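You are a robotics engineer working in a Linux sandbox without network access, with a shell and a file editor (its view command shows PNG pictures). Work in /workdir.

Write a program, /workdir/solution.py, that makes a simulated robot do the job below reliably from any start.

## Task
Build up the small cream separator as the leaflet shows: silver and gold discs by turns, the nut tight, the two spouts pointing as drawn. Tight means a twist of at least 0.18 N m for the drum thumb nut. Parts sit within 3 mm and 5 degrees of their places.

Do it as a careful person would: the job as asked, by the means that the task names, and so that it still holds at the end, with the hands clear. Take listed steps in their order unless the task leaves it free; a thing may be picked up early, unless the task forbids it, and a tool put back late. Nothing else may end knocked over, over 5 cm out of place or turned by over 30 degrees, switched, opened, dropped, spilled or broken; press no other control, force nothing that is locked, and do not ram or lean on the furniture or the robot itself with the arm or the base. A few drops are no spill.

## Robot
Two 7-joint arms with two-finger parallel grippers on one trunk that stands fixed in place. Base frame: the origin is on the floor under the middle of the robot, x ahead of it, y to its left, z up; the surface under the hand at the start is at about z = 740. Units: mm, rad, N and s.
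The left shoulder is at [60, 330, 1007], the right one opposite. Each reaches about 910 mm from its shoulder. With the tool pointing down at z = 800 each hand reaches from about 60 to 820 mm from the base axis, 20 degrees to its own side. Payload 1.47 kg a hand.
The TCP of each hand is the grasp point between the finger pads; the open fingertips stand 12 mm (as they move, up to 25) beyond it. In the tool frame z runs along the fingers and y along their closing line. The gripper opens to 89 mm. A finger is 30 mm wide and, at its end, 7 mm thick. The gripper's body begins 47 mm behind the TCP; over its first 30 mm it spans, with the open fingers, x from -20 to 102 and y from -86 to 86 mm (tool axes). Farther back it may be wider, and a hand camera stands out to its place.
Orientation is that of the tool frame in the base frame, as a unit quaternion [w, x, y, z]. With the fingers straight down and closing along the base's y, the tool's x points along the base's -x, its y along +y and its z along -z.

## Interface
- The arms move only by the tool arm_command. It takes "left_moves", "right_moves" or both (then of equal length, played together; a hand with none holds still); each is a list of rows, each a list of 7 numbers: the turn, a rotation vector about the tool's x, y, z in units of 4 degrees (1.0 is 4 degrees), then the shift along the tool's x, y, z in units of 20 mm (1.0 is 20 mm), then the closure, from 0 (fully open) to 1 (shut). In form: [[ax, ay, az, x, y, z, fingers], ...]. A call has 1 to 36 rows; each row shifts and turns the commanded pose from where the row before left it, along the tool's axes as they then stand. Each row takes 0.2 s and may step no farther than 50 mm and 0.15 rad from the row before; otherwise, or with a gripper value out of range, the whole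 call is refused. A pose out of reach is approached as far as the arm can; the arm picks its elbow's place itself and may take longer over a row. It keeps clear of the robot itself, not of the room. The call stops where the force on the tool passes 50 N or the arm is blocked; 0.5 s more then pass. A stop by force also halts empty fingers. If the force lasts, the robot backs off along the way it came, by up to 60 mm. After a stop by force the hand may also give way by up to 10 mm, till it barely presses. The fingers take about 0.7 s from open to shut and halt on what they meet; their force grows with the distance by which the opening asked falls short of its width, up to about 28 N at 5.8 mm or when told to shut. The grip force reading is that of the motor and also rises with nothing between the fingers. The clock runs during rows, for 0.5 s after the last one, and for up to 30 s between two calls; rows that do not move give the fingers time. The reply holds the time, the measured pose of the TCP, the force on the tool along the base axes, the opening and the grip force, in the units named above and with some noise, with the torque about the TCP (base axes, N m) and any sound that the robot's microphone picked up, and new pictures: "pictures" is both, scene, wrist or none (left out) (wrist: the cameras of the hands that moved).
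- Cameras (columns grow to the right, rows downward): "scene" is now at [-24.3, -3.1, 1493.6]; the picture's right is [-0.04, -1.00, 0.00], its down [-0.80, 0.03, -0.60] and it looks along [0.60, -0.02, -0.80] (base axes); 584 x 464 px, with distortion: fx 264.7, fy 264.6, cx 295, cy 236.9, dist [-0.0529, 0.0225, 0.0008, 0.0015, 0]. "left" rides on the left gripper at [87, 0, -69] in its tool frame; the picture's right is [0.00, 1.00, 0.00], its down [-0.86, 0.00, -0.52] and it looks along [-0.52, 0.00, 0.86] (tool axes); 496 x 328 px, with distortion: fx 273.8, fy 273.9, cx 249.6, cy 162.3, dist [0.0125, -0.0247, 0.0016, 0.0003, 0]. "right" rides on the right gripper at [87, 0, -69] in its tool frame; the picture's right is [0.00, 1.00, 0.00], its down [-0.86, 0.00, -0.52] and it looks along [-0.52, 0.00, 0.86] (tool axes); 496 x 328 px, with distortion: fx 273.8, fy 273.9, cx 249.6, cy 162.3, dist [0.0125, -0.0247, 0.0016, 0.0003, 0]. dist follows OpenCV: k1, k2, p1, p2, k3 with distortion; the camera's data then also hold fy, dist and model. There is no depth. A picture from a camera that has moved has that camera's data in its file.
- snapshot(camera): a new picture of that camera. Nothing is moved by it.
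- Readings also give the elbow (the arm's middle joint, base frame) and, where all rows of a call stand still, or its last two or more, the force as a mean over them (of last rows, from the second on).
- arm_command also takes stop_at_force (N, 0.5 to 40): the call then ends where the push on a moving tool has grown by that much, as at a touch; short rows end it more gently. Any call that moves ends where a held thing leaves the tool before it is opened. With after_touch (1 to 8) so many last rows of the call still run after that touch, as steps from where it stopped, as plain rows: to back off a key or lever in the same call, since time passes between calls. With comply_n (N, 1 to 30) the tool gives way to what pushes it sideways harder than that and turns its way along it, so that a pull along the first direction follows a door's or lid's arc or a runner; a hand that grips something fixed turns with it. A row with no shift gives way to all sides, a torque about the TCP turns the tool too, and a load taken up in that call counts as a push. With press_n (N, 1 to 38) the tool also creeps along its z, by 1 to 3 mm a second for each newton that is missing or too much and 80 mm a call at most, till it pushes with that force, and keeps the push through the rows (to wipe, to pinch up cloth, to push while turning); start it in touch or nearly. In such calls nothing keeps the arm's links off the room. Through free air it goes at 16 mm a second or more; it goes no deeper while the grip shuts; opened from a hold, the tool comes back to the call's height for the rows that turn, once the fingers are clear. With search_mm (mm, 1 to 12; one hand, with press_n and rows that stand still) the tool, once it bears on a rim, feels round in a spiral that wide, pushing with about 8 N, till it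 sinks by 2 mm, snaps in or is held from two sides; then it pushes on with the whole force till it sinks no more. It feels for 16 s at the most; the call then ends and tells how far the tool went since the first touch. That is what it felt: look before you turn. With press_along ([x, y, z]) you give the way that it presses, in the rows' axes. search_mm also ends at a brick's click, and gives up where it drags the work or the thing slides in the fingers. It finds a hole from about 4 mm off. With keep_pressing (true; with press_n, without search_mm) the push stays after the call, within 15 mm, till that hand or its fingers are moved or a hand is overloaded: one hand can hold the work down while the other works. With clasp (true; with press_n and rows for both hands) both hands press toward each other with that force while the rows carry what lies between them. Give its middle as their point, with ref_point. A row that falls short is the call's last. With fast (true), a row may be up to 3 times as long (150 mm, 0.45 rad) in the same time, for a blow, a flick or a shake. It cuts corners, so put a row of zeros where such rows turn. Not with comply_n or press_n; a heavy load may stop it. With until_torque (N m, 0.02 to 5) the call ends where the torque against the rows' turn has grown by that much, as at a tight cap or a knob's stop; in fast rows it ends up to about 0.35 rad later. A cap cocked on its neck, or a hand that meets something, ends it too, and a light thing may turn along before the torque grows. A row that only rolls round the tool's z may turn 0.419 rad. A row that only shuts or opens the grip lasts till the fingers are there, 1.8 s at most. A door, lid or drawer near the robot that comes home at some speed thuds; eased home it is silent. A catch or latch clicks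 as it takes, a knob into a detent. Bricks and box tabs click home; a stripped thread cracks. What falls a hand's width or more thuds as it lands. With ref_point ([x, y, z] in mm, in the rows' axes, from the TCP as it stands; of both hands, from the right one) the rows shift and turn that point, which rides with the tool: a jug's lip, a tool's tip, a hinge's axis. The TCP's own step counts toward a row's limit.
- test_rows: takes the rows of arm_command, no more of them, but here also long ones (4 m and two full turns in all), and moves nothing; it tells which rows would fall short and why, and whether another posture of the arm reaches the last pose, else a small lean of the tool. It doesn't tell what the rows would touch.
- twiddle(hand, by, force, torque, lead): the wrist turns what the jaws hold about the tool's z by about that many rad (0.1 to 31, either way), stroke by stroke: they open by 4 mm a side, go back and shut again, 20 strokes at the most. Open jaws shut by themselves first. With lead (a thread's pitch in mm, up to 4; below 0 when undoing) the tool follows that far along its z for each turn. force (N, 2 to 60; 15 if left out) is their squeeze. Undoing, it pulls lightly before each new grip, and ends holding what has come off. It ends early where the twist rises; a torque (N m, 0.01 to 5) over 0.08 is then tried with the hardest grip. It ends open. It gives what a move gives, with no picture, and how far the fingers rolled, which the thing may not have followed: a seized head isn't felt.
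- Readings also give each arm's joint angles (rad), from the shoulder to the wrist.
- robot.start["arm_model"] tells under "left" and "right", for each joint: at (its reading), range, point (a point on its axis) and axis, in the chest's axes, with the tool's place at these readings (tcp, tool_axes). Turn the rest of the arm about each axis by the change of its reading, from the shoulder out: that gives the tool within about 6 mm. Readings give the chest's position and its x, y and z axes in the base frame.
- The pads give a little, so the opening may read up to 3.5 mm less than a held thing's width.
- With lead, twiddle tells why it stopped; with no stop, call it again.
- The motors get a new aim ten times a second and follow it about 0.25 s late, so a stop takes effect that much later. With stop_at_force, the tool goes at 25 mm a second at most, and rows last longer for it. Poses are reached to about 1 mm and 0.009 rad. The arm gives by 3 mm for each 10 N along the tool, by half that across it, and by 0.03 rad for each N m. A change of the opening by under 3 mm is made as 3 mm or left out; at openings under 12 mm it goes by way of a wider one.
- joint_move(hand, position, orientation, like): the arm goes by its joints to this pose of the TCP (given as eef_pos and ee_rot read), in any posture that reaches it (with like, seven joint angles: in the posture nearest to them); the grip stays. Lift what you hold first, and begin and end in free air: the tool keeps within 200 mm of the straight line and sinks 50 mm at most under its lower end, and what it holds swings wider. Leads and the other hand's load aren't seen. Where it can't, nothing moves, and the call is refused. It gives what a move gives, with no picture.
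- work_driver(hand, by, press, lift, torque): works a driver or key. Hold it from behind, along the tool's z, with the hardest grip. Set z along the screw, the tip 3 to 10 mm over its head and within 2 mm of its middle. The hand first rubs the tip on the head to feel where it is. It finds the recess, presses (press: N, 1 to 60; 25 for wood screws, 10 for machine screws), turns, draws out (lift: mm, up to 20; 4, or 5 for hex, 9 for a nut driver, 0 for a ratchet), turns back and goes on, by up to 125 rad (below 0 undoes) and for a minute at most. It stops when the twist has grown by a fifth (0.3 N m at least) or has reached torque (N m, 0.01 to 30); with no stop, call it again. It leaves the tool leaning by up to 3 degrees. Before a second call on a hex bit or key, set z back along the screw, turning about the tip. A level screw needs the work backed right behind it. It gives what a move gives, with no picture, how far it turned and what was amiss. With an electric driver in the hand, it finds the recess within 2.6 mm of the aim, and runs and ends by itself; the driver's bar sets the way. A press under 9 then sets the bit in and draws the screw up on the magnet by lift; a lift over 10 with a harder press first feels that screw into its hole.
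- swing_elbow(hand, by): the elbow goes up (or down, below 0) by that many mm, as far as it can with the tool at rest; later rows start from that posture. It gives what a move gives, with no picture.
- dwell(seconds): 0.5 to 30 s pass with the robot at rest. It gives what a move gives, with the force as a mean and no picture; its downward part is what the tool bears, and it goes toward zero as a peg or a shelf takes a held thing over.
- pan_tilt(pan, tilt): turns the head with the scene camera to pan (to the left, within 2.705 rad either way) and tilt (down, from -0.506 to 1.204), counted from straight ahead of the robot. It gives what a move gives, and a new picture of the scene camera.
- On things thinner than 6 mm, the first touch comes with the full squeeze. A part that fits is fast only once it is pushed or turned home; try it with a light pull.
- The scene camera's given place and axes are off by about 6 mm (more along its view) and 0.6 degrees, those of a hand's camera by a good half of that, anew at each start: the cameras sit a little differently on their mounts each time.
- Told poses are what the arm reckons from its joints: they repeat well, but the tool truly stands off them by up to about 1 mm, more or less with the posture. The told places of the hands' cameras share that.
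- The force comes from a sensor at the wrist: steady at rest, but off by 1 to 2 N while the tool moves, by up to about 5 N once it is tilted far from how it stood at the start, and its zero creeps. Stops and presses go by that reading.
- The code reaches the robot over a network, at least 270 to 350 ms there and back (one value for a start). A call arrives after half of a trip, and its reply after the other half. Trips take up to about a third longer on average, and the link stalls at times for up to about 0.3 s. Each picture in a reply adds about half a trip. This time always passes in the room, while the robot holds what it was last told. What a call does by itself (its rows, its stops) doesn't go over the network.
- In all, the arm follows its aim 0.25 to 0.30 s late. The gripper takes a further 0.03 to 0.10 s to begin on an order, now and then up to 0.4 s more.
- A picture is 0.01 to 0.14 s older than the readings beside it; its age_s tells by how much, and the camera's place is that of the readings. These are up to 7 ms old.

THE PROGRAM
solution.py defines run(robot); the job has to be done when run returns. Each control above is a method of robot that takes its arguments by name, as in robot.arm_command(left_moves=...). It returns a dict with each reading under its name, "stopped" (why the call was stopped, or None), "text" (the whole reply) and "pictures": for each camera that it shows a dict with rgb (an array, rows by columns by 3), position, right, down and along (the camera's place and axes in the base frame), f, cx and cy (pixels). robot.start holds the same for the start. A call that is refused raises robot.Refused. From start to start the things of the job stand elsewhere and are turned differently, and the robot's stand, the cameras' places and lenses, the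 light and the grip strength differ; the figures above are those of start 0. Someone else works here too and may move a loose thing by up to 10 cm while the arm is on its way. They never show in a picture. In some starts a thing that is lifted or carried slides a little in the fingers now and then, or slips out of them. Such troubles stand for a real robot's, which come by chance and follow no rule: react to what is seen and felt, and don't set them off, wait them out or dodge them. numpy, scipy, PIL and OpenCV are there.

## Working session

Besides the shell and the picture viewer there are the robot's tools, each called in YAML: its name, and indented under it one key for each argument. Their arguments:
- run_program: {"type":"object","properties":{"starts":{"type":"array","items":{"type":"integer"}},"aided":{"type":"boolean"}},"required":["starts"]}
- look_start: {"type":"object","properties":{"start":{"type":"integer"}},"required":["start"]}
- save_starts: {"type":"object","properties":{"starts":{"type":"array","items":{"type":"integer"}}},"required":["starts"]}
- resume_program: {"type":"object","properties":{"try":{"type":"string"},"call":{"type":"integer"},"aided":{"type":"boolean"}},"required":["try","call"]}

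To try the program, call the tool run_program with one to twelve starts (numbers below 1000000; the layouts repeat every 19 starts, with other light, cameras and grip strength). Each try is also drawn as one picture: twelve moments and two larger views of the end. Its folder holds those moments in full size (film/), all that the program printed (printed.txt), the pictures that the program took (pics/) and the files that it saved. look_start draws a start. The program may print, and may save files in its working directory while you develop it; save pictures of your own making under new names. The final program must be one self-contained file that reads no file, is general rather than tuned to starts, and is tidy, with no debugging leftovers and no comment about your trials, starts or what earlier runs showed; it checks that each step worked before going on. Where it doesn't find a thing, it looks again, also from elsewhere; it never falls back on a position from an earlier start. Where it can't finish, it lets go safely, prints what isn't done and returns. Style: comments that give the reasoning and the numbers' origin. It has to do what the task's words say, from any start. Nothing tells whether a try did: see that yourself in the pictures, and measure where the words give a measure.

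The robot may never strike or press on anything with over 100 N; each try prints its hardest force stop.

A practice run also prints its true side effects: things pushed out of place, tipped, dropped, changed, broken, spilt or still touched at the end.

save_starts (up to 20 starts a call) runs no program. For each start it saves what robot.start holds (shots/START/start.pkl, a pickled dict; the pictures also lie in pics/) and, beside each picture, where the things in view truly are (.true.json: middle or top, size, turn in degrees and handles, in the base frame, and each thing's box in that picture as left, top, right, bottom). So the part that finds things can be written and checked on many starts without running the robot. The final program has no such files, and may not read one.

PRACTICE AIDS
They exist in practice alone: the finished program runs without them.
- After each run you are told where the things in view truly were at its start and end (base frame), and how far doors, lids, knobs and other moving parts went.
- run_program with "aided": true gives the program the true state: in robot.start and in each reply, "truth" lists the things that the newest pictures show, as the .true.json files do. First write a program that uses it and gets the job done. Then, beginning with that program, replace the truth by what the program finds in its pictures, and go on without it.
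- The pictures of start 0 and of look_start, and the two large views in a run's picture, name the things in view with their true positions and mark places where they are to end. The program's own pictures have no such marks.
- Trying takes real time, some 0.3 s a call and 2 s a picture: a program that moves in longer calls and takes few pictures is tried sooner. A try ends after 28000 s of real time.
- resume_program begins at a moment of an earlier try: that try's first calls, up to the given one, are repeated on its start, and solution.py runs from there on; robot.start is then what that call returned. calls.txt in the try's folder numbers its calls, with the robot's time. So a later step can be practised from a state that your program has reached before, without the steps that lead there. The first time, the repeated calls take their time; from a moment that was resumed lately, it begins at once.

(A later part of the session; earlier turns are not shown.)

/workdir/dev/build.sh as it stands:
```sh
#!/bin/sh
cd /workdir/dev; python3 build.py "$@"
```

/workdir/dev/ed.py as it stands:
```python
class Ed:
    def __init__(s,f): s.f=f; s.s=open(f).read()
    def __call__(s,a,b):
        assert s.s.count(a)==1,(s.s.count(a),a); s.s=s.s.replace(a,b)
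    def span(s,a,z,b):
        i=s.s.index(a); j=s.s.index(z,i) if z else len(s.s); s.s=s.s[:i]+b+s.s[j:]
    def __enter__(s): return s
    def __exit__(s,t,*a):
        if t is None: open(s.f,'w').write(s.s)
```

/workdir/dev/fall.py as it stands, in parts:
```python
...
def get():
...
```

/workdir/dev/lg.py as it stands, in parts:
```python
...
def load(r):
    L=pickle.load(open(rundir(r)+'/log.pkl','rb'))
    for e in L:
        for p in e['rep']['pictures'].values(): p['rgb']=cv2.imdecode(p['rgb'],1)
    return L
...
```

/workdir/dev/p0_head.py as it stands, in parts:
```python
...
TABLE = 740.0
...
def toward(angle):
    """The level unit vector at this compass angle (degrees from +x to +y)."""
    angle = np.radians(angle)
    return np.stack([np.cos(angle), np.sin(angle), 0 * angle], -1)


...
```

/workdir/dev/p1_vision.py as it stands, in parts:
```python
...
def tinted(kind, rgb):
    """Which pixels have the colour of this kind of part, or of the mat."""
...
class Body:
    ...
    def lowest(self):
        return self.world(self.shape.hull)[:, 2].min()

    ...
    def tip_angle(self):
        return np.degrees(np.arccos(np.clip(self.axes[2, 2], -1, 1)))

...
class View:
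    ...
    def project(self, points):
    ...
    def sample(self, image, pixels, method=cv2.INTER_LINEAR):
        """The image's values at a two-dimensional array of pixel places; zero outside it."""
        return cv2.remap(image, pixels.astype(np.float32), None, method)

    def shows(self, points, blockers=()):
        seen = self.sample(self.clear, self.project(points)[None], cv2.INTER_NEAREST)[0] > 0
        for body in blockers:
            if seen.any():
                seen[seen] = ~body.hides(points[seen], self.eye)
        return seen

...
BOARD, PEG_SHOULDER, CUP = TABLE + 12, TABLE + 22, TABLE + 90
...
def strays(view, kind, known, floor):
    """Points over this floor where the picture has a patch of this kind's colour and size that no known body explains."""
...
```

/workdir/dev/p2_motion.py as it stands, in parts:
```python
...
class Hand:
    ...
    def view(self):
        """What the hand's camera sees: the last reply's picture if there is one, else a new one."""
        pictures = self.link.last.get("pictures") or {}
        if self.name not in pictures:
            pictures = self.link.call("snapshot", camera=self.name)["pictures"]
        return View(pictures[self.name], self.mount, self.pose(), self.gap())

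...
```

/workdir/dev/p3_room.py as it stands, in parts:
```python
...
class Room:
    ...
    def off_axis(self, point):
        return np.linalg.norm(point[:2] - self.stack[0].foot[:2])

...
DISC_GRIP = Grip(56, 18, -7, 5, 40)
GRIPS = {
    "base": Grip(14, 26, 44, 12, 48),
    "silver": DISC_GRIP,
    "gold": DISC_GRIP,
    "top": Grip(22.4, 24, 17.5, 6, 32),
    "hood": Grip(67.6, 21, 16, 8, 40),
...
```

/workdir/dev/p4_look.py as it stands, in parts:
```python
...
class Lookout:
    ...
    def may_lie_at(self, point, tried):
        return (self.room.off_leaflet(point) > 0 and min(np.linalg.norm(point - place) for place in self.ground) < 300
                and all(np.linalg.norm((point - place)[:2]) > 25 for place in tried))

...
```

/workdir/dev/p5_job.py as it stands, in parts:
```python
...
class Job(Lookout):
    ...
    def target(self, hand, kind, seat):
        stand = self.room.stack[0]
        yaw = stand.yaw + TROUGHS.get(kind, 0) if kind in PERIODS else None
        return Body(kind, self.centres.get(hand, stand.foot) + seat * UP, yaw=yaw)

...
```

```bash
cd /workdir/dev; cat > /tmp/e.py <<'E'
from ed import Ed
with Ed('p5_job.py') as r:
    r('''        # The arm's height is good to 2 mm. A disc slides on by itself, and the nut waits on the thread's start.
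        allowed = {"nut": 13.0, "silver": 12.0, "gold": 12.0}.get(target.kind, 3.5)
        beyond = 0 if GRIPS[target.kind] is DISC_GRIP else 4
''','''        # The arm's height is good to 2 mm. On the stem a disc slides on by itself, and the nut waits on the thread.
        allowed, beyond = 3.5, 4
        if self.room.off_axis(target.foot) < 20:
            allowed, beyond = {"nut": (13, 4), "silver": (12, 0), "gold": (12, 0)}.get(target.kind, (allowed, beyond))
''')
    r('''        hand.transfer, transfer.pick = transfer, pose
''','''        hand.transfer, transfer.pick = transfer, pose
        if body.foot[2] == PEG_SHOULDER and body.tip_angle() < 1:
            self.room.note_peg(body.foot)
''')
with Ed('p4_look.py') as r:
    r('''                    self.room.pegs = [peg for peg in self.room.pegs if np.linalg.norm(peg - body.foot) > 40] + [body.foot]
''','''                    self.room.note_peg(body.foot)
''')
    r("body.merit < 0.55 or body.lowest() < TABLE - 6","body.merit < 0.65 or body.lowest() < TABLE - 6")
    r('''                points = [point for point in strays(view, kind, known, floor)
                          if (floor == TABLE or self.room.off_axis(point) < 60) and self.may_lie_at(point, tried)]
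''','''                points = [point for point in strays(view, kind, known, floor) if self.may_lie_at(point, tried)
                          and (self.on_table(view, point) if floor == TABLE else self.room.off_axis(point) < 60)]
''')
    r("if guess.merit > 0.5 and","if guess.merit > 0.58 and")
    r('''    def find_fallen(''','''    def on_table(self, view, point):
        """Whether the mat or the pegs' board is round this point, and not the floor beyond the table's edge."""
        round_it = np.r_[point[:2], TABLE] + 75 * toward(np.arange(0.0, 360, 10))
        round_it = round_it[view.shows(round_it, self.room.stack + self.room.loose)]
        return (len(round_it) < 6 or any(np.linalg.norm(point - peg) < 90 for peg in self.room.pegs)
                or tinted("mat", view.sample(view.rgb, view.project(round_it)[None])).mean() > 0.4)

    def find_fallen(''')
with Ed('p3_room.py') as r:
    r('''    def free_pegs(self):''','''    def note_peg(self, place):
        self.pegs = [peg for peg in self.pegs if np.linalg.norm(peg - place) > 40] + [place.copy()]

    def free_pegs(self):''')
E
python3 /tmp/e.py; cat core.py | head -40; sed -n 1,60p fall.py; python3 lg.py 28:24 search 0.5 5; grep -n -E "felt|placed|TROUBLE|=====" ../runs/028_start24/dbg.txt | sed -n 1,50p | cut -c1-190
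```

```text
from lg import *
for f in sorted(glob.glob('/workdir/dev/p[0-9]_*.py')): exec(compile(open(f).read(),f,'exec'))
def tool_of(rep,h):
    p=np.array(rep[h+'_eef_pos'],float); return pose_of(p,Rotation.from_quat(np.roll(rep[h+'_ee_rot'],-1)).as_matrix(),0)
def views(L,tag=None,mounts={}):
    out=[]; last={}
    for e in L:
        last={**last,**e['rep']}
        for c,p in e['rep']['pictures'].items():
            if tag is None or e['tag']==tag:
                v=View(p) if c=='scene' else View(p,mounts.get(c,np.zeros(6)),tool_of(last,c),last[c+'_finger_gap'])
                v.cam=c; v.n=e['n']; out.append(v)
    return out
def truth(s):
    seen={}
    for c in ['scene','left','right']:
        for t in json.load(open(f'/workdir/shots/{s%19}/pics/000_{c}.true.json'))['things']: seen[(t['name'],tuple(t['centre']))]=t
    return list(seen.values())
STAND={0:(550,0),1:(500,-100),2:(600,-150),3:(650,-100),4:(550,-150),5:(600,-150),6:(550,-150),7:(600,-100),9:(650,-100),10:(500,-100),11:(450,-50),12:(550,-100),13:(500,-100),14:(650,-150),15:(550,0),16:(550,0),17:(550,-50),18:(600,-100)}
SURV=[1,3,4,5,6,7,9,10,11,13,16,18]
def overlay(v,bodies,sc=3,half=None,centre=None,blockers=(),color=(0,255,255)):
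    im=cv2.resize(v.rgb.clip(0,255).astype(np.uint8),None,fx=sc,fy=sc,interpolation=cv2.INTER_CUBIC)
    for b in bodies:
        pts,_,_,_=visible_outline(v,b,blockers)
        for p in (v.project(b.world(pts))+.5)*sc-.5:
            cv2.circle(im,tuple(int(x) for x in np.round(p)),0 if sc<3 else 1,color,-1)
    if half:
        c=v.project((bodies[0].at(bodies[0].shape.height*.8) if centre is None else centre)[None])[0]*sc
        im=cv2.getRectSubPix(im,(int(2*half*sc),int(2*half*sc)),tuple(float(x) for x in np.round(c)))
    return im
TNAMES={'drum base':'base','cone disc':'silver','top disc':'top','drum hood':'hood','milk spout':'milk','cream spout':'cream','float chamber':'chamber','float':'float','milk tank':'tank','drum thumb nut':'nut'}
def true_bodies(s):
    out=[]
    for t in truth(s):
        if t['name'] in TNAMES:
            k=TNAMES[t['name']]; f=np.r_[t['centre'][:2],t['foot_top_z'][0]]
            if k in('milk','cream'): f=f-33*toward(t['yaw'])
            out.append(Body(k,f,yaw=t['yaw']))
    if STAND.get(s%19): out.append(Body('stand',[*STAND[s%19],740],yaw=0))
    return out
from rz2 import *
CASES=[('13:0','silver',(528,187,748)),('13:0','silver',(440,197,760)),('13:2','silver',(439,-50,748)),('13:2','silver',(466,32,760)),('13:2','silver',(616,-177,859)),('13:2','top',(559,40,769)),
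('13:2','hood',(591,-133,893)),('13:4','hood',(384,-232,769)),('13:4','gold',(456,24,760)),('13:8','gold',(575,4,748)),('13:8','top',(566,154,760)),('13:15','gold',(451,150,760)),('13:15','top',(586,110,754)),('13:15','milk',(417,-111,785)),('12:8','gold',(619,-9,748)),('13:17','silver',(542,53,750))]
def get():
    out=[]; C={}
    for run,k,c in CASES:
        if run not in C: L=load(run); C={run:(L,views(L,None,mounts_of(run)))}
        L,V=C[run]; c=np.array(c,float); S=[]
        for v in V:
            T=[t for t in L[v.n-1]['rep'].get('truth',[]) if t['name']==INV[k] and np.linalg.norm(t['centre']-c)<9]
            if T and v.cam!='scene' and v.shows(c+np.array([[0,0,0],[30,0,0],[-30,0,0],[0,30,0],[0,-30,0]])).all(): S.append(v); t=T[0]
        if S: out.append((run,k,np.array(t['centre']),t['tilt'],S[:14]))
    return out
if __name__=='__main__':
    D=get(); ims=[]
    pickle.dump([(r,k,c,t,[(v.picture,v.tool,v.gap,mounts_of(r)[v.cam],v.n) for v in S]) for r,k,c,t,S in D],open('/workdir/tmp/fall.pkl','wb'))
    for run,k,c,t,S in D:
        v=min(S,key=lambda v:np.linalg.norm(v.eye-c)); h=int(60/v.scale(c))
        ims.append(cv2.resize(cv2.getRectSubPix(v.rgb.astype(np.uint8),(2*h,2*h),tuple(map(float,v.project(c[None])[0]))),(230,230),interpolation=cv2.INTER_CUBIC))
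    sheet(ims,'/workdir/tmp/a.png',6,[f'{k} {t} n{len(S)}' for r,k,c,t,S in D])
21:[29] ===== base right [420.51 -79.95 809.22  34.77   0.     0.  ] [ 598.76 -150.64  903.58   31.27    0.      0.  ] -56.4
29:[39] placed 0.59 [ 0.3 -0.2 -0.1] 14.0
31:[42] ===== silver right [460.45  33.53 777.08  42.25   0.     0.  ] [ 598.76 -150.64  874.46   18.43    0.      0.  ] -55.68
39:[52] placed -0.33 [0.9 0.1 0.2] 54.3
41:[55] ===== gold right [548.75  20.71 777.08  35.68   0.     0.  ] [ 598.76 -150.64  874.46   18.43    0.      0.  ] -56.33
49:[65] placed -0.33 [ 0.4 -0.1  0.5] 54.8
51:[68] ===== silver right [556.42 113.22 777.1   41.77   0.     0.  ] [ 598.76 -150.64  875.46   18.43    0.      0.  ] -52.5
59:[78] placed -0.5 [ 0.7 -0.2  0.6] 54.3
61:[81] ===== gold right [478.57 206.87 777.12  52.07   0.     0.  ] [ 598.76 -150.64  880.26   18.43    0.      0.  ] -47.18
68:[87] TROUBLE the right hand stopped short (injected slip)
72:[95] ===== gold right [557.51 106.94 777.09  41.3    0.     0.  ] [ 598.76 -150.64  880.26   48.43    0.      0.  ] -50.68
80:[107] placed -0.2 [0.9 0.3 0.1] 55.1
82:[110] ===== silver right [469.54 118.21 777.11  47.59   0.     0.  ] [ 598.76 -150.64  884.96   48.43    0.      0.  ] -50.35
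89:[116] TROUBLE the right hand stopped short (injected slip)
96:[127] ===== silver left [744.91  66.23 767.33  30.    65.     0.  ] [ 680.     60.    768.03 -143.52  -30.      0.  ] 50.82
106:[145] ===== silver left [695.28  68.59 763.09 -60.     0.     0.  ] [556.42 113.22 785.1  -23.57   0.     0.  ] -51.34
113:[155] ===== silver left [695.42  68.26 763.09  15.     0.     0.  ] [556.42 113.22 785.1  -23.57   0.     0.  ] -51.26
119:[163] ===== silver left [698.18  69.24 763.09 -69.     0.     0.  ] [556.42 113.22 785.1  -23.57   0.     0.  ] -49.82
125:[171] ===== silver left [698.44  68.87 763.09 -69.     0.     0.  ] [556.42 113.22 785.1  -23.57   0.     0.  ] -49.73
131:[179] ===== silver left [700.79  68.76 763.09 -84.     0.     0.  ] [556.42 113.22 785.1  -23.57   0.     0.  ] -47.67
137:[187] ===== silver left [701.23  67.42 763.09 -84.     0.     0.  ] [556.42 113.22 785.1  -23.57   0.     0.  ] -47.45
143:[195] ===== silver left [701.29  66.3  763.09  21.     0.     0.  ] [556.42 113.22 785.1  -23.57   0.     0.  ] -49.12
152:[208] placed 6.78 [ 0.  -0.2  0.7] 54.3
153:[210] ===== silver right [557.29 112.52 777.1   41.68   0.     0.  ] [ 598.76 -150.64  884.96  -11.57    0.      0.  ] -49.53
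155:[212] TROUBLE the silver disc is not where it was
159:[221] ===== silver left [557.01 104.25 781.75 -86.76  15.     0.  ] [680.    60.   765.56   6.48   5.     0.  ] -36.17
169:[237] ===== silver left [671.31  61.35 763.09  -9.     0.     0.  ] [556.42 113.22 785.1  -23.57   0.     0.  ] -56.03
178:[250] placed 6.48 [-0.3  0.3  0.7] 54.0
179:[252] ===== silver right [556.83 113.16 777.1   71.75   0.     0.  ] [ 598.76 -150.64  884.96   78.43    0.      0.  ] -45.64
181:[254] TROUBLE the silver disc is not where it was
185:[263] ===== silver left [556.57 105.02 780.22 -93.95  10.     0.  ] [680.    60.   765.56   6.48   5.     0.  ] -36.63
195:[279] ===== silver left [672.07  56.92 763.09  -9.     0.     0.  ] [556.42 113.22 785.1  -23.57   0.     0.  ] -56.01
201:[287] ===== silver left [672.28  56.81 763.09  -9.     0.     0.  ] [556.42 113.22 785.1  -23.57   0.     0.  ] -56.01
210:[300] placed 6.58 [-0.2 -0.3  0.8] 54.0
211:[302] ===== silver right [557.9  114.52 780.38  41.77  16.     0.  ] [ 599.76 -150.3   888.23   18.43   16.      0.  ] -42.85
213:[304] TROUBLE the silver disc is not where it was
217:[313] ===== silver left [556.98 105.4  781.99 -89.02  15.     0.  ] [680.    60.   765.56   6.48   5.     0.  ] -36.31
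227:[328] ===== silver left [667.17  58.82 763.09  -9.     0.     0.  ] [556.42 113.22 785.1  -23.57   0.     0.  ] -56.0
236:[341] placed 6.48 [-0.6 -0.5  0.7] 54.0
237:[343] ===== silver right [556.88 112.82 777.1   11.72   0.     0.  ] [ 598.76 -150.64  884.96  -41.57    0.      0.  ] -43.8
239:[345] TROUBLE the silver disc is not where it was
243:[354] ===== silver left [556.93 104.2  781.8  -89.96  15.     0.  ] [680.    60.   765.56   6.48   5.     0.  ] -35.87
253:[370] ===== silver left [672.98  59.99 763.09  -9.     0.     0.  ] [556.42 113.22 785.1  -23.57   0.     0.  ] -56.03
255:[371] TROUBLE the silver disc is not where it was
257:[376] ===== top right [566.89 199.01 807.93  46.23  16.     0.  ] [ 599.06 -150.3   914.61   48.43   16.      0.  ] -37.5
265:[386] placed -3.73 [0.5 0.5 0.6] 21.9
267:[389] ===== hood right [ 449.21 -217.13  775.57   -3.8     0.      0.  ] [ 598.76 -150.64  877.9    18.43    0.      0.  ] -47.46
275:[395] TROUBLE the right hand stopped short (injected slip)
331:[450] TROUBLE the drum hood was not found
387:[511] TROUBLE the drum hood was not foundTraceback (most recent call last):
  File "/tmp/e.py", line 1, in <module>
    from ed import Ed
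ModuleNotFoundError: No module named 'ed'
```

```bash
cd /workdir/dev; PYTHONPATH=. python3 /tmp/e.py; python3 lg.py 28:24 205-212 1.6 3 100,60,400,320; sed -n 143,156p ../runs/028_start24/dbg.txt | cut -c1-200; python3 - <<'E'
from lg import *
L=load('28:24')
for e in L[195:212]:
    for t in e['rep'].get('truth',[]):
        if t['name']=='cone disc' and np.hypot(t['centre'][0]-556,t['centre'][1]-113)<30: print(e['n'],t['centre'],t.get('tilt'),t.get('foot_top_z'))
for e in L[60:70]:
    for t in e['rep'].get('truth',[]):
        if t['name']=='cone disc' and np.hypot(t['centre'][0]-556,t['centre'][1]-113)<30: print(e['n'],t['centre'],t.get('tilt'),t.get('foot_top_z'))
E
```

```text
[195] ===== silver left [701.29  66.3  763.09  21.     0.     0.  ] [556.42 113.22 785.1  -23.57   0.     0.  ] -49.12
[196] look silver [-0.75 -0.38 -0.04] 0.94 0.88
[200] touch -5.79 -4.29 [-0.6 -0.9  3.3]
[200] down 0.91 0.82
[201] gap 54.3 16.4 [-0.9  1.5  6.4]
[202] shut [ 0.33  0.42 -0.  ] 0.98 -0.18
[203] held [-0.82 -0.05  0.79] tip 0.74 0.91 0.83 0.98 54.3
[204] held [-0.53  0.3   0.56] tip 0.62 0.89 0.58 0.98 54.3
[205] held [-0.15 -0.04  0.33] tip 0.52 0.9 0.78 0.98 54.3
[208] placed 6.78 [ 0.  -0.2  0.7] 54.3
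[210] ===== silver right [557.29 112.52 777.1   41.68   0.     0.  ] [ 598.76 -150.64  884.96  -11.57    0.      0.  ] -49.53
[212] look silver [ 1.83 -1.87 -0.01] 0.35 0.87
[212] TROUBLE the silver disc is not where it was
[217] search ['silver'] [557.29 112.52 740.  ] 0
204 [557.0, 114.0, 814.0] 0 [806.0, 823.0]
205 [557.0, 114.0, 800.0] 0 [792.0, 809.0]
206 [557.0, 114.0, 798.0] 0 [790.0, 807.0]
207 [557.0, 114.0, 784.0] 0 [775.0, 793.0]
208 [558.0, 114.0, 777.0] 1 [768.0, 786.0]
209 [558.0, 111.0, 773.0] 31 [749.0, 798.0]
210 [558.0, 111.0, 773.0] 31 [749.0, 798.0]
211 [558.0, 111.0, 773.0] 31 [749.0, 798.0]
212 [558.0, 111.0, 773.0] 31 [749.0, 798.0]
61 [558.0, 109.0, 771.0] 0 [762.0, 779.0]
62 [558.0, 109.0, 771.0] 0 [762.0, 779.0]
63 [558.0, 109.0, 771.0] 0 [762.0, 779.0]
64 [558.0, 109.0, 771.0] 0 [762.0, 779.0]
65 [558.0, 109.0, 771.0] 0 [762.0, 779.0]
66 [558.0, 109.0, 771.0] 0 [762.0, 779.0]
67 [558.0, 109.0, 771.0] 0 [762.0, 779.0]
68 [558.0, 109.0, 771.0] 0 [762.0, 779.0]
69 [558.0, 109.0, 771.0] 0 [762.0, 779.0]
70 [558.0, 109.0, 771.0] 0 [762.0, 779.0]
```

View /workdir/tmp/a.png

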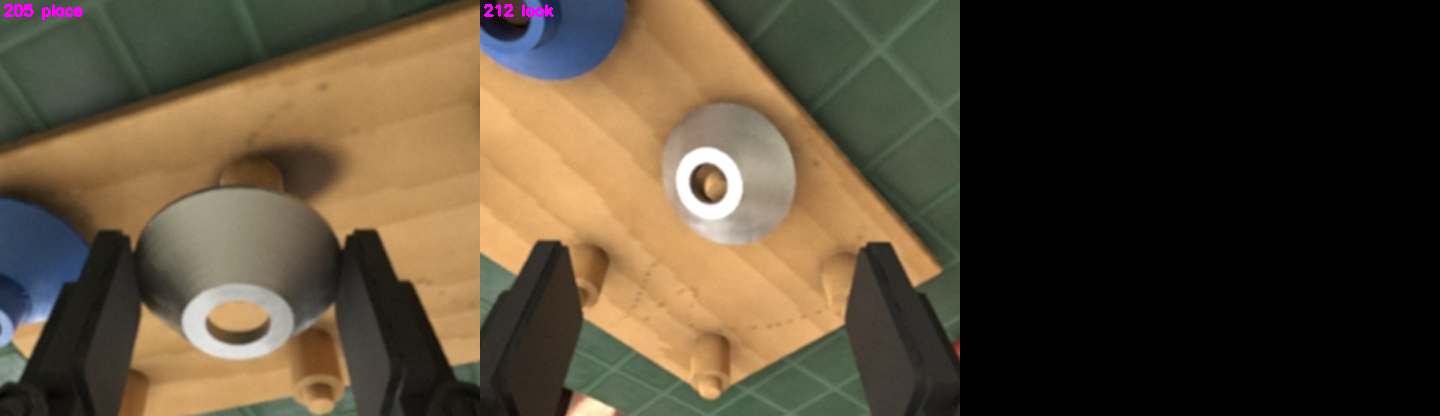

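```bash
cd /workdir/dev; ./build.sh && python3 dry.py 2>&1 | tail -5
```

```text
(no output)
```

run_program:
  starts: [31,32,33,34,35,36,37,38,39,40,41,42]
  aided: true

```text
start 31: the program ran to its end; ended at 908 s after 247 calls; force stops 0; side effects: none; picture: runs/029_start31/film.png
truly, at the start (base frame, mm): drum base middle [621.0, 2.0, 779.0], turned 51.0 degrees; cone disc middle [452.0, 216.0, 771.0], turned -89.0 degrees; cone disc middle [362.0, 303.0, 771.0], turned -89.0 degrees; cone disc middle [365.0, 127.0, 771.0], turned -89.0 degrees; cone disc middle [453.0, 128.0, 771.0], turned -89.0 degrees; cone disc middle [364.0, 215.0, 771.0], turned -89.0 degrees; top disc middle [450.0, 304.0, 775.0], turned -89.0 degrees; drum hood middle [433.0, -62.0, 770.0], turned 151.0 degrees; milk spout middle [405.0, -304.0, 759.0], turned 162.0 degrees; cream spout middle [580.0, -308.0, 759.0], turned -90.0 degrees; float chamber middle [499.0, -514.0, 762.0], turned 107.0 degrees; float middle [711.0, -324.0, 752.0], turned 47.0 degrees; milk tank middle [654.0, 276.0, 794.0], turned 84.0 degrees; drum thumb nut middle [586.0, 128.0, 746.0], turned -172.0 degrees; peg board middle [408.0, 215.0, 760.0], turned -89.0 degrees; separator stand crank middle [652.0, -100.0, 781.0], turned to 0.0 degrees (shut 0.0, open 360.0)
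truly, at the end (base frame, mm): milk spout middle [527.0, -77.0, 863.0], turned 134.0 degrees; cream spout middle [527.0, -124.0, 893.0], turned -135.0 degrees; float chamber middle [550.0, -100.0, 926.0], turned 143.0 degrees; milk tank middle [550.0, -100.0, 995.0], turned 78.0 degrees
truly, parts that move: separator stand crank turns from 0 (shut) to 360 (open) degrees: 0 at the start, 0 to 0 on the way, 0 at the end
Trouble: the milk tank is not where it was.
The separator is built up.
calls 247 cpu 37.1

start 32: the program ran to its end; ended at 918 s after 246 calls; force stops 0; side effects: none; picture: runs/029_start32/film.png
truly, at the start (base frame, mm): drum base middle [413.0, -23.0, 779.0], turned 8.0 degrees; cone disc middle [408.0, 198.0, 771.0], turned -85.0 degrees; cone disc middle [312.0, 277.0, 771.0], turned -85.0 degrees; cone disc middle [329.0, 102.0, 771.0], turned -85.0 degrees; cone disc middle [417.0, 110.0, 771.0], turned -85.0 degrees; cone disc middle [321.0, 189.0, 771.0], turned -85.0 degrees; top disc middle [400.0, 285.0, 775.0], turned -85.0 degrees; drum hood middle [315.0, -121.0, 770.0], turned 82.0 degrees; milk spout middle [368.0, -289.0, 759.0], turned 116.0 degrees; cream spout middle [574.0, -265.0, 759.0], turned -9.0 degrees; float chamber middle [368.0, -519.0, 762.0], turned 112.0 degrees; float middle [579.0, -467.0, 752.0], turned 90.0 degrees; milk tank middle [758.0, 141.0, 794.0], turned 114.0 degrees; drum thumb nut middle [389.0, -106.0, 746.0], turned -157.0 degrees; peg board middle [365.0, 193.0, 760.0], turned -85.0 degrees; separator stand crank middle [602.0, -100.0, 781.0], turned to 0.0 degrees (shut 0.0, open 360.0)
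truly, at the end (base frame, mm): milk spout middle [476.0, -77.0, 863.0], turned 134.0 degrees; cream spout middle [475.0, -122.0, 893.0], turned -136.0 degrees; float chamber middle [500.0, -100.0, 926.0], turned 161.0 degrees; milk tank middle [500.0, -99.0, 995.0], turned 85.0 degrees
truly, parts that move: separator stand crank turns from 0 (shut) to 360 (open) degrees: 0 at the start, 0 to 0 on the way, 0 at the end
Trouble: the milk spout has gone from under the hand.
The separator is built up.
calls 246 cpu 37.3

start 33: the program ran to its end; ended at 805 s after 223 calls; force stops 0; side effects: none; picture: runs/029_start33/film.png
truly, at the start (base frame, mm): drum base middle [496.0, -34.0, 779.0], turned -114.0 degrees; cone disc middle [560.0, 170.0, 771.0], turned -84.0 degrees; cone disc middle [464.0, 249.0, 771.0], turned -84.0 degrees; cone disc middle [482.0, 74.0, 771.0], turned -84.0 degrees; cone disc middle [570.0, 83.0, 771.0], turned -84.0 degrees; cone disc middle [473.0, 161.0, 771.0], turned -84.0 degrees; top disc middle [551.0, 258.0, 775.0], turned -84.0 degrees; drum hood middle [525.0, -190.0, 770.0], turned -3.0 degrees; milk spout middle [491.0, -368.0, 759.0], turned -93.0 degrees; cream spout middle [739.0, -304.0, 759.0], turned -103.0 degrees; float chamber middle [580.0, -559.0, 762.0], turned 172.0 degrees; float middle [602.0, -321.0, 752.0], turned 84.0 degrees; milk tank middle [791.0, 104.0, 794.0], turned -129.0 degrees; drum thumb nut middle [628.0, -11.0, 746.0], turned 91.0 degrees; peg board middle [517.0, 166.0, 760.0], turned -84.0 degrees
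truly, at the end (base frame, mm): milk spout middle [626.0, -128.0, 863.0], turned 136.0 degrees; cream spout middle [627.0, -175.0, 893.0], turned -136.0 degrees; float chamber middle [650.0, -150.0, 926.0], turned -159.0 degrees; milk tank middle [650.0, -149.0, 995.0], turned -132.0 degrees
truly, parts that move: separator stand crank turns from 0 (shut) to 360 (open) degrees: 0 at the start, 0 to 0 on the way, 0 at the end
The separator is built up.
calls 223 cpu 35.9

start 34: the program ran to its end; ended at 827 s after 227 calls; force stops 0; side effects: none; picture: runs/029_start34/film.png
truly, at the start (base frame, mm): drum base middle [387.0, 71.0, 779.0], turned -7.0 degrees; cone disc middle [477.0, 270.0, 771.0], turned -94.0 degrees; cone disc middle [395.0, 364.0, 771.0], turned -94.0 degrees; cone disc middle [384.0, 188.0, 771.0], turned -94.0 degrees; cone disc middle [472.0, 182.0, 771.0], turned -94.0 degrees; cone disc middle [390.0, 276.0, 771.0], turned -94.0 degrees; top disc middle [483.0, 358.0, 775.0], turned -94.0 degrees; drum hood middle [420.0, -40.0, 770.0], turned -16.0 degrees; milk spout middle [448.0, -213.0, 759.0], turned -85.0 degrees; cream spout middle [634.0, -213.0, 759.0], turned -75.0 degrees; float chamber middle [500.0, -412.0, 762.0], turned 44.0 degrees; float middle [696.0, -393.0, 752.0], turned -65.0 degrees; milk tank middle [653.0, 187.0, 794.0], turned -32.0 degrees; drum thumb nut middle [470.0, 71.0, 746.0], turned 55.0 degrees; peg board middle [434.0, 273.0, 760.0], turned -94.0 degrees; separator stand crank middle [652.0, 0.0, 781.0], turned to 0.0 degrees (shut 0.0, open 360.0)
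truly, at the end (base frame, mm): milk spout middle [526.0, 24.0, 863.0], turned 135.0 degrees; cream spout middle [527.0, -23.0, 893.0], turned -134.0 degrees; float chamber middle [551.0, 0.0, 926.0], turned 90.0 degrees; milk tank middle [552.0, -1.0, 995.0], turned -52.0 degrees; peg board middle [434.0, 273.0, 760.0], turned -94.0 degrees
truly, parts that move: separator stand crank turns from 0 (shut) to 360 (open) degrees: 0 at the start, 0 to 0 on the way, 0 at the end
The separator is built up.
calls 227 cpu 37.1

start 35: the program ran to its end; ended at 850 s after 240 calls; force stops 0; side effects: none; picture: runs/029_start35/film.png
truly, at the start (base frame, mm): drum base middle [378.0, 118.0, 779.0], turned 118.0 degrees; cone disc middle [458.0, 311.0, 771.0], turned -91.0 degrees; cone disc middle [372.0, 400.0, 771.0], turned -91.0 degrees; cone disc middle [369.0, 224.0, 771.0], turned -91.0 degrees; cone disc middle [457.0, 223.0, 771.0], turned -91.0 degrees; cone disc middle [370.0, 312.0, 771.0], turned -91.0 degrees; top disc middle [460.0, 399.0, 775.0], turned -91.0 degrees; drum hood middle [357.0, -44.0, 770.0], turned -29.0 degrees; milk spout middle [405.0, -220.0, 759.0], turned 159.0 degrees; cream spout middle [640.0, -218.0, 759.0], turned -100.0 degrees; float chamber middle [528.0, -427.0, 762.0], turned 27.0 degrees; float middle [664.0, -394.0, 752.0], turned -54.0 degrees; milk tank middle [642.0, 312.0, 794.0], turned 148.0 degrees; drum thumb nut middle [789.0, 63.0, 746.0], turned -122.0 degrees; peg board middle [414.0, 311.0, 760.0], turned -91.0 degrees; separator stand crank middle [652.0, 0.0, 781.0], turned to 0.0 degrees (shut 0.0, open 360.0)
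truly, at the end (base frame, mm): milk spout middle [526.0, 23.0, 863.0], turned 136.0 degrees; cream spout middle [526.0, -23.0, 893.0], turned -134.0 degrees; float chamber middle [550.0, 0.0, 926.0], turned 73.0 degrees; milk tank middle [551.0, -1.0, 995.0], turned 116.0 degrees; peg board middle [414.0, 311.0, 760.0], turned -91.0 degrees
truly, parts that move: separator stand crank turns from 0 (shut) to 360 (open) degrees: 0 at the start, 0 to 0 on the way, 0 at the end
The separator is built up.
calls 240 cpu 35.5

start 36: the program ran to its end; ended at 882 s after 239 calls; force stops 0; side effects: none; picture: runs/029_start36/film.png
truly, at the start (base frame, mm): drum base middle [453.0, -41.0, 779.0], turned -79.0 degrees; cone disc middle [514.0, 292.0, 771.0], turned -79.0 degrees; cone disc middle [411.0, 362.0, 771.0], turned -79.0 degrees; cone disc middle [444.0, 189.0, 771.0], turned -79.0 degrees; cone disc middle [531.0, 206.0, 771.0], turned -79.0 degrees; cone disc middle [427.0, 276.0, 771.0], turned -79.0 degrees; top disc middle [497.0, 379.0, 775.0], turned -79.0 degrees; drum hood middle [348.0, -90.0, 770.0], turned 147.0 degrees; milk spout middle [418.0, -333.0, 759.0], turned -97.0 degrees; cream spout middle [583.0, -279.0, 759.0], turned -72.0 degrees; float chamber middle [572.0, -570.0, 762.0], turned -16.0 degrees; float middle [716.0, -198.0, 752.0], turned 105.0 degrees; milk tank middle [712.0, 253.0, 794.0], turned -156.0 degrees; drum thumb nut middle [542.0, 54.0, 746.0], turned 15.0 degrees; peg board middle [471.0, 284.0, 760.0], turned -79.0 degrees; separator stand crank middle [652.0, -50.0, 781.0], turned to 0.0 degrees (shut 0.0, open 360.0)
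truly, at the end (base frame, mm): milk spout middle [527.0, -24.0, 863.0], turned 133.0 degrees; cream spout middle [526.0, -72.0, 893.0], turned -137.0 degrees; float chamber middle [550.0, -51.0, 926.0], turned 26.0 degrees; milk tank middle [550.0, -51.0, 995.0], turned 173.0 degrees; peg board middle [471.0, 284.0, 760.0], turned -79.0 degrees
truly, parts that move: separator stand crank turns from 0 (shut) to 360 (open) degrees: 0 at the start, 0 to 0 on the way, 0 at the end
Trouble: the silver disc is not where it was.
The separator is built up.
calls 239 cpu 38.9

start 37: the program ran to its end; ended at 879 s after 231 calls; force stops 0; side effects: none; picture: runs/029_start37/film.png
truly, at the start (base frame, mm): drum base middle [478.0, -17.0, 779.0], turned -67.0 degrees; cone disc middle [550.0, 186.0, 771.0], turned -99.0 degrees; cone disc middle [477.0, 287.0, 771.0], turned -99.0 degrees; cone disc middle [449.0, 114.0, 771.0], turned -99.0 degrees; cone disc middle [536.0, 99.0, 771.0], turned -99.0 degrees; cone disc middle [463.0, 201.0, 771.0], turned -99.0 degrees; top disc middle [564.0, 273.0, 775.0], turned -99.0 degrees; drum hood middle [473.0, -121.0, 770.0], turned -109.0 degrees; milk spout middle [439.0, -311.0, 759.0], turned 79.0 degrees; cream spout middle [625.0, -300.0, 759.0], turned 58.0 degrees; float chamber middle [594.0, -580.0, 762.0], turned 86.0 degrees; float middle [465.0, -468.0, 752.0], turned 144.0 degrees; milk tank middle [792.0, 110.0, 794.0], turned 26.0 degrees; drum thumb nut middle [591.0, 13.0, 746.0], turned -115.0 degrees; peg board middle [507.0, 193.0, 760.0], turned -99.0 degrees; separator stand crank middle [702.0, -100.0, 781.0], turned to 0.0 degrees (shut 0.0, open 360.0)
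truly, at the end (base frame, mm): milk spout middle [576.0, -78.0, 863.0], turned 136.0 degrees; cream spout middle [576.0, -125.0, 893.0], turned -134.0 degrees; float chamber middle [600.0, -101.0, 926.0], turned 124.0 degrees; milk tank middle [601.0, -102.0, 995.0], turned 5.0 degrees
truly, parts that move: separator stand crank turns from 0 (shut) to 360 (open) degrees: 0 at the start, 0 to 0 on the way, 0 at the end
The separator is built up.
calls 231 cpu 37.5

start 38: the program ran to its end; ended at 845 s after 227 calls; force stops 0; side effects: none; picture: runs/029_start38/film.png
truly, at the start (base frame, mm): drum base middle [410.0, 112.0, 779.0], turned 74.0 degrees; cone disc middle [484.0, 314.0, 771.0], turned -110.0 degrees; cone disc middle [431.0, 426.0, 771.0], turned -110.0 degrees; cone disc middle [372.0, 261.0, 771.0], turned -110.0 degrees; cone disc middle [455.0, 231.0, 771.0], turned -110.0 degrees; cone disc middle [402.0, 343.0, 771.0], turned -110.0 degrees; top disc middle [514.0, 397.0, 775.0], turned -110.0 degrees; drum hood middle [409.0, -40.0, 770.0], turned -78.0 degrees; milk spout middle [408.0, -219.0, 759.0], turned -87.0 degrees; cream spout middle [589.0, -114.0, 760.0], turned 176.0 degrees; float chamber middle [492.0, -398.0, 762.0], turned -10.0 degrees; float middle [641.0, -352.0, 752.0], turned 78.0 degrees; milk tank middle [798.0, 233.0, 794.0], turned 46.0 degrees; drum thumb nut middle [525.0, 149.0, 746.0], turned -61.0 degrees; peg board middle [443.0, 329.0, 760.0], turned -110.0 degrees; separator stand crank middle [652.0, 0.0, 781.0], turned to 0.0 degrees (shut 0.0, open 360.0)
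truly, at the end (base frame, mm): milk spout middle [526.0, 24.0, 863.0], turned 134.0 degrees; cream spout middle [527.0, -22.0, 893.0], turned -134.0 degrees; float chamber middle [550.0, 1.0, 926.0], turned 33.0 degrees; milk tank middle [550.0, 0.0, 995.0], turned 19.0 degrees; peg board middle [443.0, 329.0, 760.0], turned -110.0 degrees
truly, parts that move: separator stand crank turns from 0 (shut) to 360 (open) degrees: 0 at the start, 0 to 0 on the way, 0 at the end
The separator is built up.
calls 227 cpu 36.5

start 39: the program ran to its end; ended at 868 s after 241 calls; force stops 0; side effects: none; picture: runs/029_start39/film.png
truly, at the start (base frame, mm): drum base middle [636.0, -55.0, 779.0], turned 158.0 degrees; cone disc middle [413.0, 195.0, 771.0], turned -96.0 degrees; cone disc middle [335.0, 292.0, 771.0], turned -96.0 degrees; cone disc middle [316.0, 117.0, 771.0], turned -96.0 degrees; cone disc middle [403.0, 107.0, 771.0], turned -96.0 degrees; cone disc middle [325.0, 204.0, 771.0], turned -96.0 degrees; top disc middle [422.0, 282.0, 775.0], turned -96.0 degrees; drum hood middle [362.0, -87.0, 770.0], turned -31.0 degrees; milk spout middle [354.0, -312.0, 759.0], turned 140.0 degrees; cream spout middle [572.0, -277.0, 759.0], turned 118.0 degrees; float chamber middle [372.0, -524.0, 762.0], turned -131.0 degrees; float middle [615.0, -474.0, 752.0], turned -20.0 degrees; milk tank middle [659.0, 218.0, 794.0], turned -96.0 degrees; drum thumb nut middle [537.0, 39.0, 746.0], turned -44.0 degrees; peg board middle [369.0, 199.0, 760.0], turned -96.0 degrees; separator stand crank middle [602.0, -100.0, 781.0], turned to 0.0 degrees (shut 0.0, open 360.0)
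truly, at the end (base frame, mm): milk spout middle [476.0, -78.0, 863.0], turned 135.0 degrees; cream spout middle [476.0, -125.0, 893.0], turned -136.0 degrees; float chamber middle [499.0, -101.0, 926.0], turned -73.0 degrees; milk tank middle [500.0, -100.0, 995.0], turned -129.0 degrees
truly, parts that move: separator stand crank turns from 0 (shut) to 360 (open) degrees: 0 at the start, 0 to 0 on the way, -0 at the end
Trouble: the drum hood is not where it was.
The separator is built up.
calls 241 cpu 38.7

start 40: the program ran to its end; ended at 831 s after 231 calls; force stops 0; side effects: none; picture: runs/029_start40/film.png
truly, at the start (base frame, mm): drum base middle [429.0, -51.0, 779.0], turned -92.0 degrees; cone disc middle [526.0, 154.0, 771.0], turned -90.0 degrees; cone disc middle [438.0, 241.0, 771.0], turned -90.0 degrees; cone disc middle [438.0, 65.0, 771.0], turned -90.0 degrees; cone disc middle [526.0, 66.0, 771.0], turned -90.0 degrees; cone disc middle [438.0, 153.0, 771.0], turned -90.0 degrees; top disc middle [526.0, 242.0, 775.0], turned -90.0 degrees; drum hood middle [724.0, -17.0, 770.0], turned 121.0 degrees; milk spout middle [447.0, -206.0, 759.0], turned 80.0 degrees; cream spout middle [711.0, -259.0, 759.0], turned -93.0 degrees; float chamber middle [488.0, -602.0, 762.0], turned 23.0 degrees; float middle [671.0, -399.0, 752.0], turned -160.0 degrees; milk tank middle [806.0, 225.0, 794.0], turned -151.0 degrees; drum thumb nut middle [641.0, 65.0, 746.0], turned 158.0 degrees; peg board middle [482.0, 153.0, 760.0], turned -90.0 degrees
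truly, at the end (base frame, mm): milk spout middle [575.0, -128.0, 863.0], turned 137.0 degrees; cream spout middle [576.0, -173.0, 893.0], turned -134.0 degrees; float chamber middle [599.0, -151.0, 926.0], turned 66.0 degrees; milk tank middle [600.0, -150.0, 995.0], turned 176.0 degrees
truly, parts that move: separator stand crank turns from 0 (shut) to 360 (open) degrees: 0 at the start, 0 to 0 on the way, 0 at the end
The separator is built up.
calls 231 cpu 36.8

start 41: the program ran to its end; ended at 897 s after 244 calls; force stops 0; side effects: none; picture: runs/029_start41/film.png
truly, at the start (base frame, mm): drum base middle [524.0, -146.0, 779.0], turned -25.0 degrees; cone disc middle [581.0, 196.0, 771.0], turned -87.0 degrees; cone disc middle [488.0, 279.0, 771.0], turned -87.0 degrees; cone disc middle [497.0, 103.0, 771.0], turned -87.0 degrees; cone disc middle [585.0, 108.0, 771.0], turned -87.0 degrees; cone disc middle [493.0, 191.0, 771.0], turned -87.0 degrees; top disc middle [576.0, 284.0, 775.0], turned -87.0 degrees; drum hood middle [486.0, -253.0, 770.0], turned 71.0 degrees; milk spout middle [511.0, -396.0, 759.0], turned -180.0 degrees; cream spout middle [730.0, -329.0, 759.0], turned -160.0 degrees; float chamber middle [489.0, -544.0, 762.0], turned 171.0 degrees; float middle [784.0, -460.0, 752.0], turned -84.0 degrees; milk tank middle [908.0, 171.0, 794.0], turned 68.0 degrees; drum thumb nut middle [546.0, -26.0, 746.0], turned -127.0 degrees; peg board middle [537.0, 193.0, 760.0], turned -87.0 degrees
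truly, at the end (base frame, mm): milk spout middle [626.0, -77.0, 863.0], turned 136.0 degrees; cream spout middle [627.0, -123.0, 893.0], turned -134.0 degrees; float chamber middle [649.0, -101.0, 926.0], turned -150.0 degrees; milk tank middle [649.0, -99.0, 995.0], turned 72.0 degrees
truly, parts that move: separator stand crank turns from 0 (shut) to 360 (open) degrees: 0 at the start, 0 to 0 on the way, 0 at the end
Trouble: the drum base has gone from under the hand.
The separator is built up.
calls 244 cpu 34.4

start 42: the program ran to its end; ended at 1954 s after 484 calls; force stops 0; side effects: none; picture: runs/029_start42/film.png
truly, at the start (base frame, mm): drum base middle [722.0, 67.0, 779.0], turned 114.0 degrees; cone disc middle [477.0, 66.0, 771.0], turned -89.0 degrees; cone disc middle [388.0, 153.0, 771.0], turned -89.0 degrees; cone disc middle [390.0, -23.0, 771.0], turned -89.0 degrees; cone disc middle [478.0, -22.0, 771.0], turned -89.0 degrees; cone disc middle [389.0, 65.0, 771.0], turned -89.0 degrees; top disc middle [476.0, 154.0, 775.0], turned -89.0 degrees; drum hood middle [447.0, -172.0, 770.0], turned 50.0 degrees; milk spout middle [404.0, -371.0, 759.0], turned -89.0 degrees; cream spout middle [632.0, -340.0, 759.0], turned 18.0 degrees; float chamber middle [427.0, -589.0, 762.0], turned 78.0 degrees; float middle [652.0, -488.0, 752.0], turned -1.0 degrees; milk tank middle [689.0, 247.0, 794.0], turned -167.0 degrees; drum thumb nut middle [767.0, -49.0, 746.0], turned -103.0 degrees; peg board middle [433.0, 66.0, 760.0], turned -89.0 degrees; separator stand crank middle [652.0, -150.0, 781.0], turned to 0.0 degrees (shut 0.0, open 360.0)
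truly, at the end (base frame, mm): milk spout middle [527.0, -128.0, 863.0], turned 134.0 degrees; cream spout middle [525.0, -175.0, 893.0], turned -134.0 degrees; float chamber middle [547.0, -151.0, 926.0], turned 138.0 degrees; milk tank middle [547.0, -152.0, 999.0], turned -149.0 degrees
truly, parts that move: separator stand crank turns from 0 (shut) to 360 (open) degrees: 0 at the start, 0 to 0 on the way, 0 at the end
Trouble: the silver disc has shifted in the fingers.
Trouble: the cream spout does not sit right.
Trouble: the right hand stopped short (stopped in row 5 (right hand): the held thing left the tool; the commanded pose is now the measured one).
Trouble: the right hand stopped short (stopped in row 5 (right hand): the held thing left the tool; the commanded pose is now the measured one).
Trouble: the milk tank does not go down into its place.
Trouble: the milk tank does not sit right.
Trouble: the milk tank is not where it was.
Trouble: the milk tank was not found.
Trouble: the milk tank was not found.
Trouble: the milk tank was not found.
Not done: milk tank.
calls 484 cpu 270.1
```

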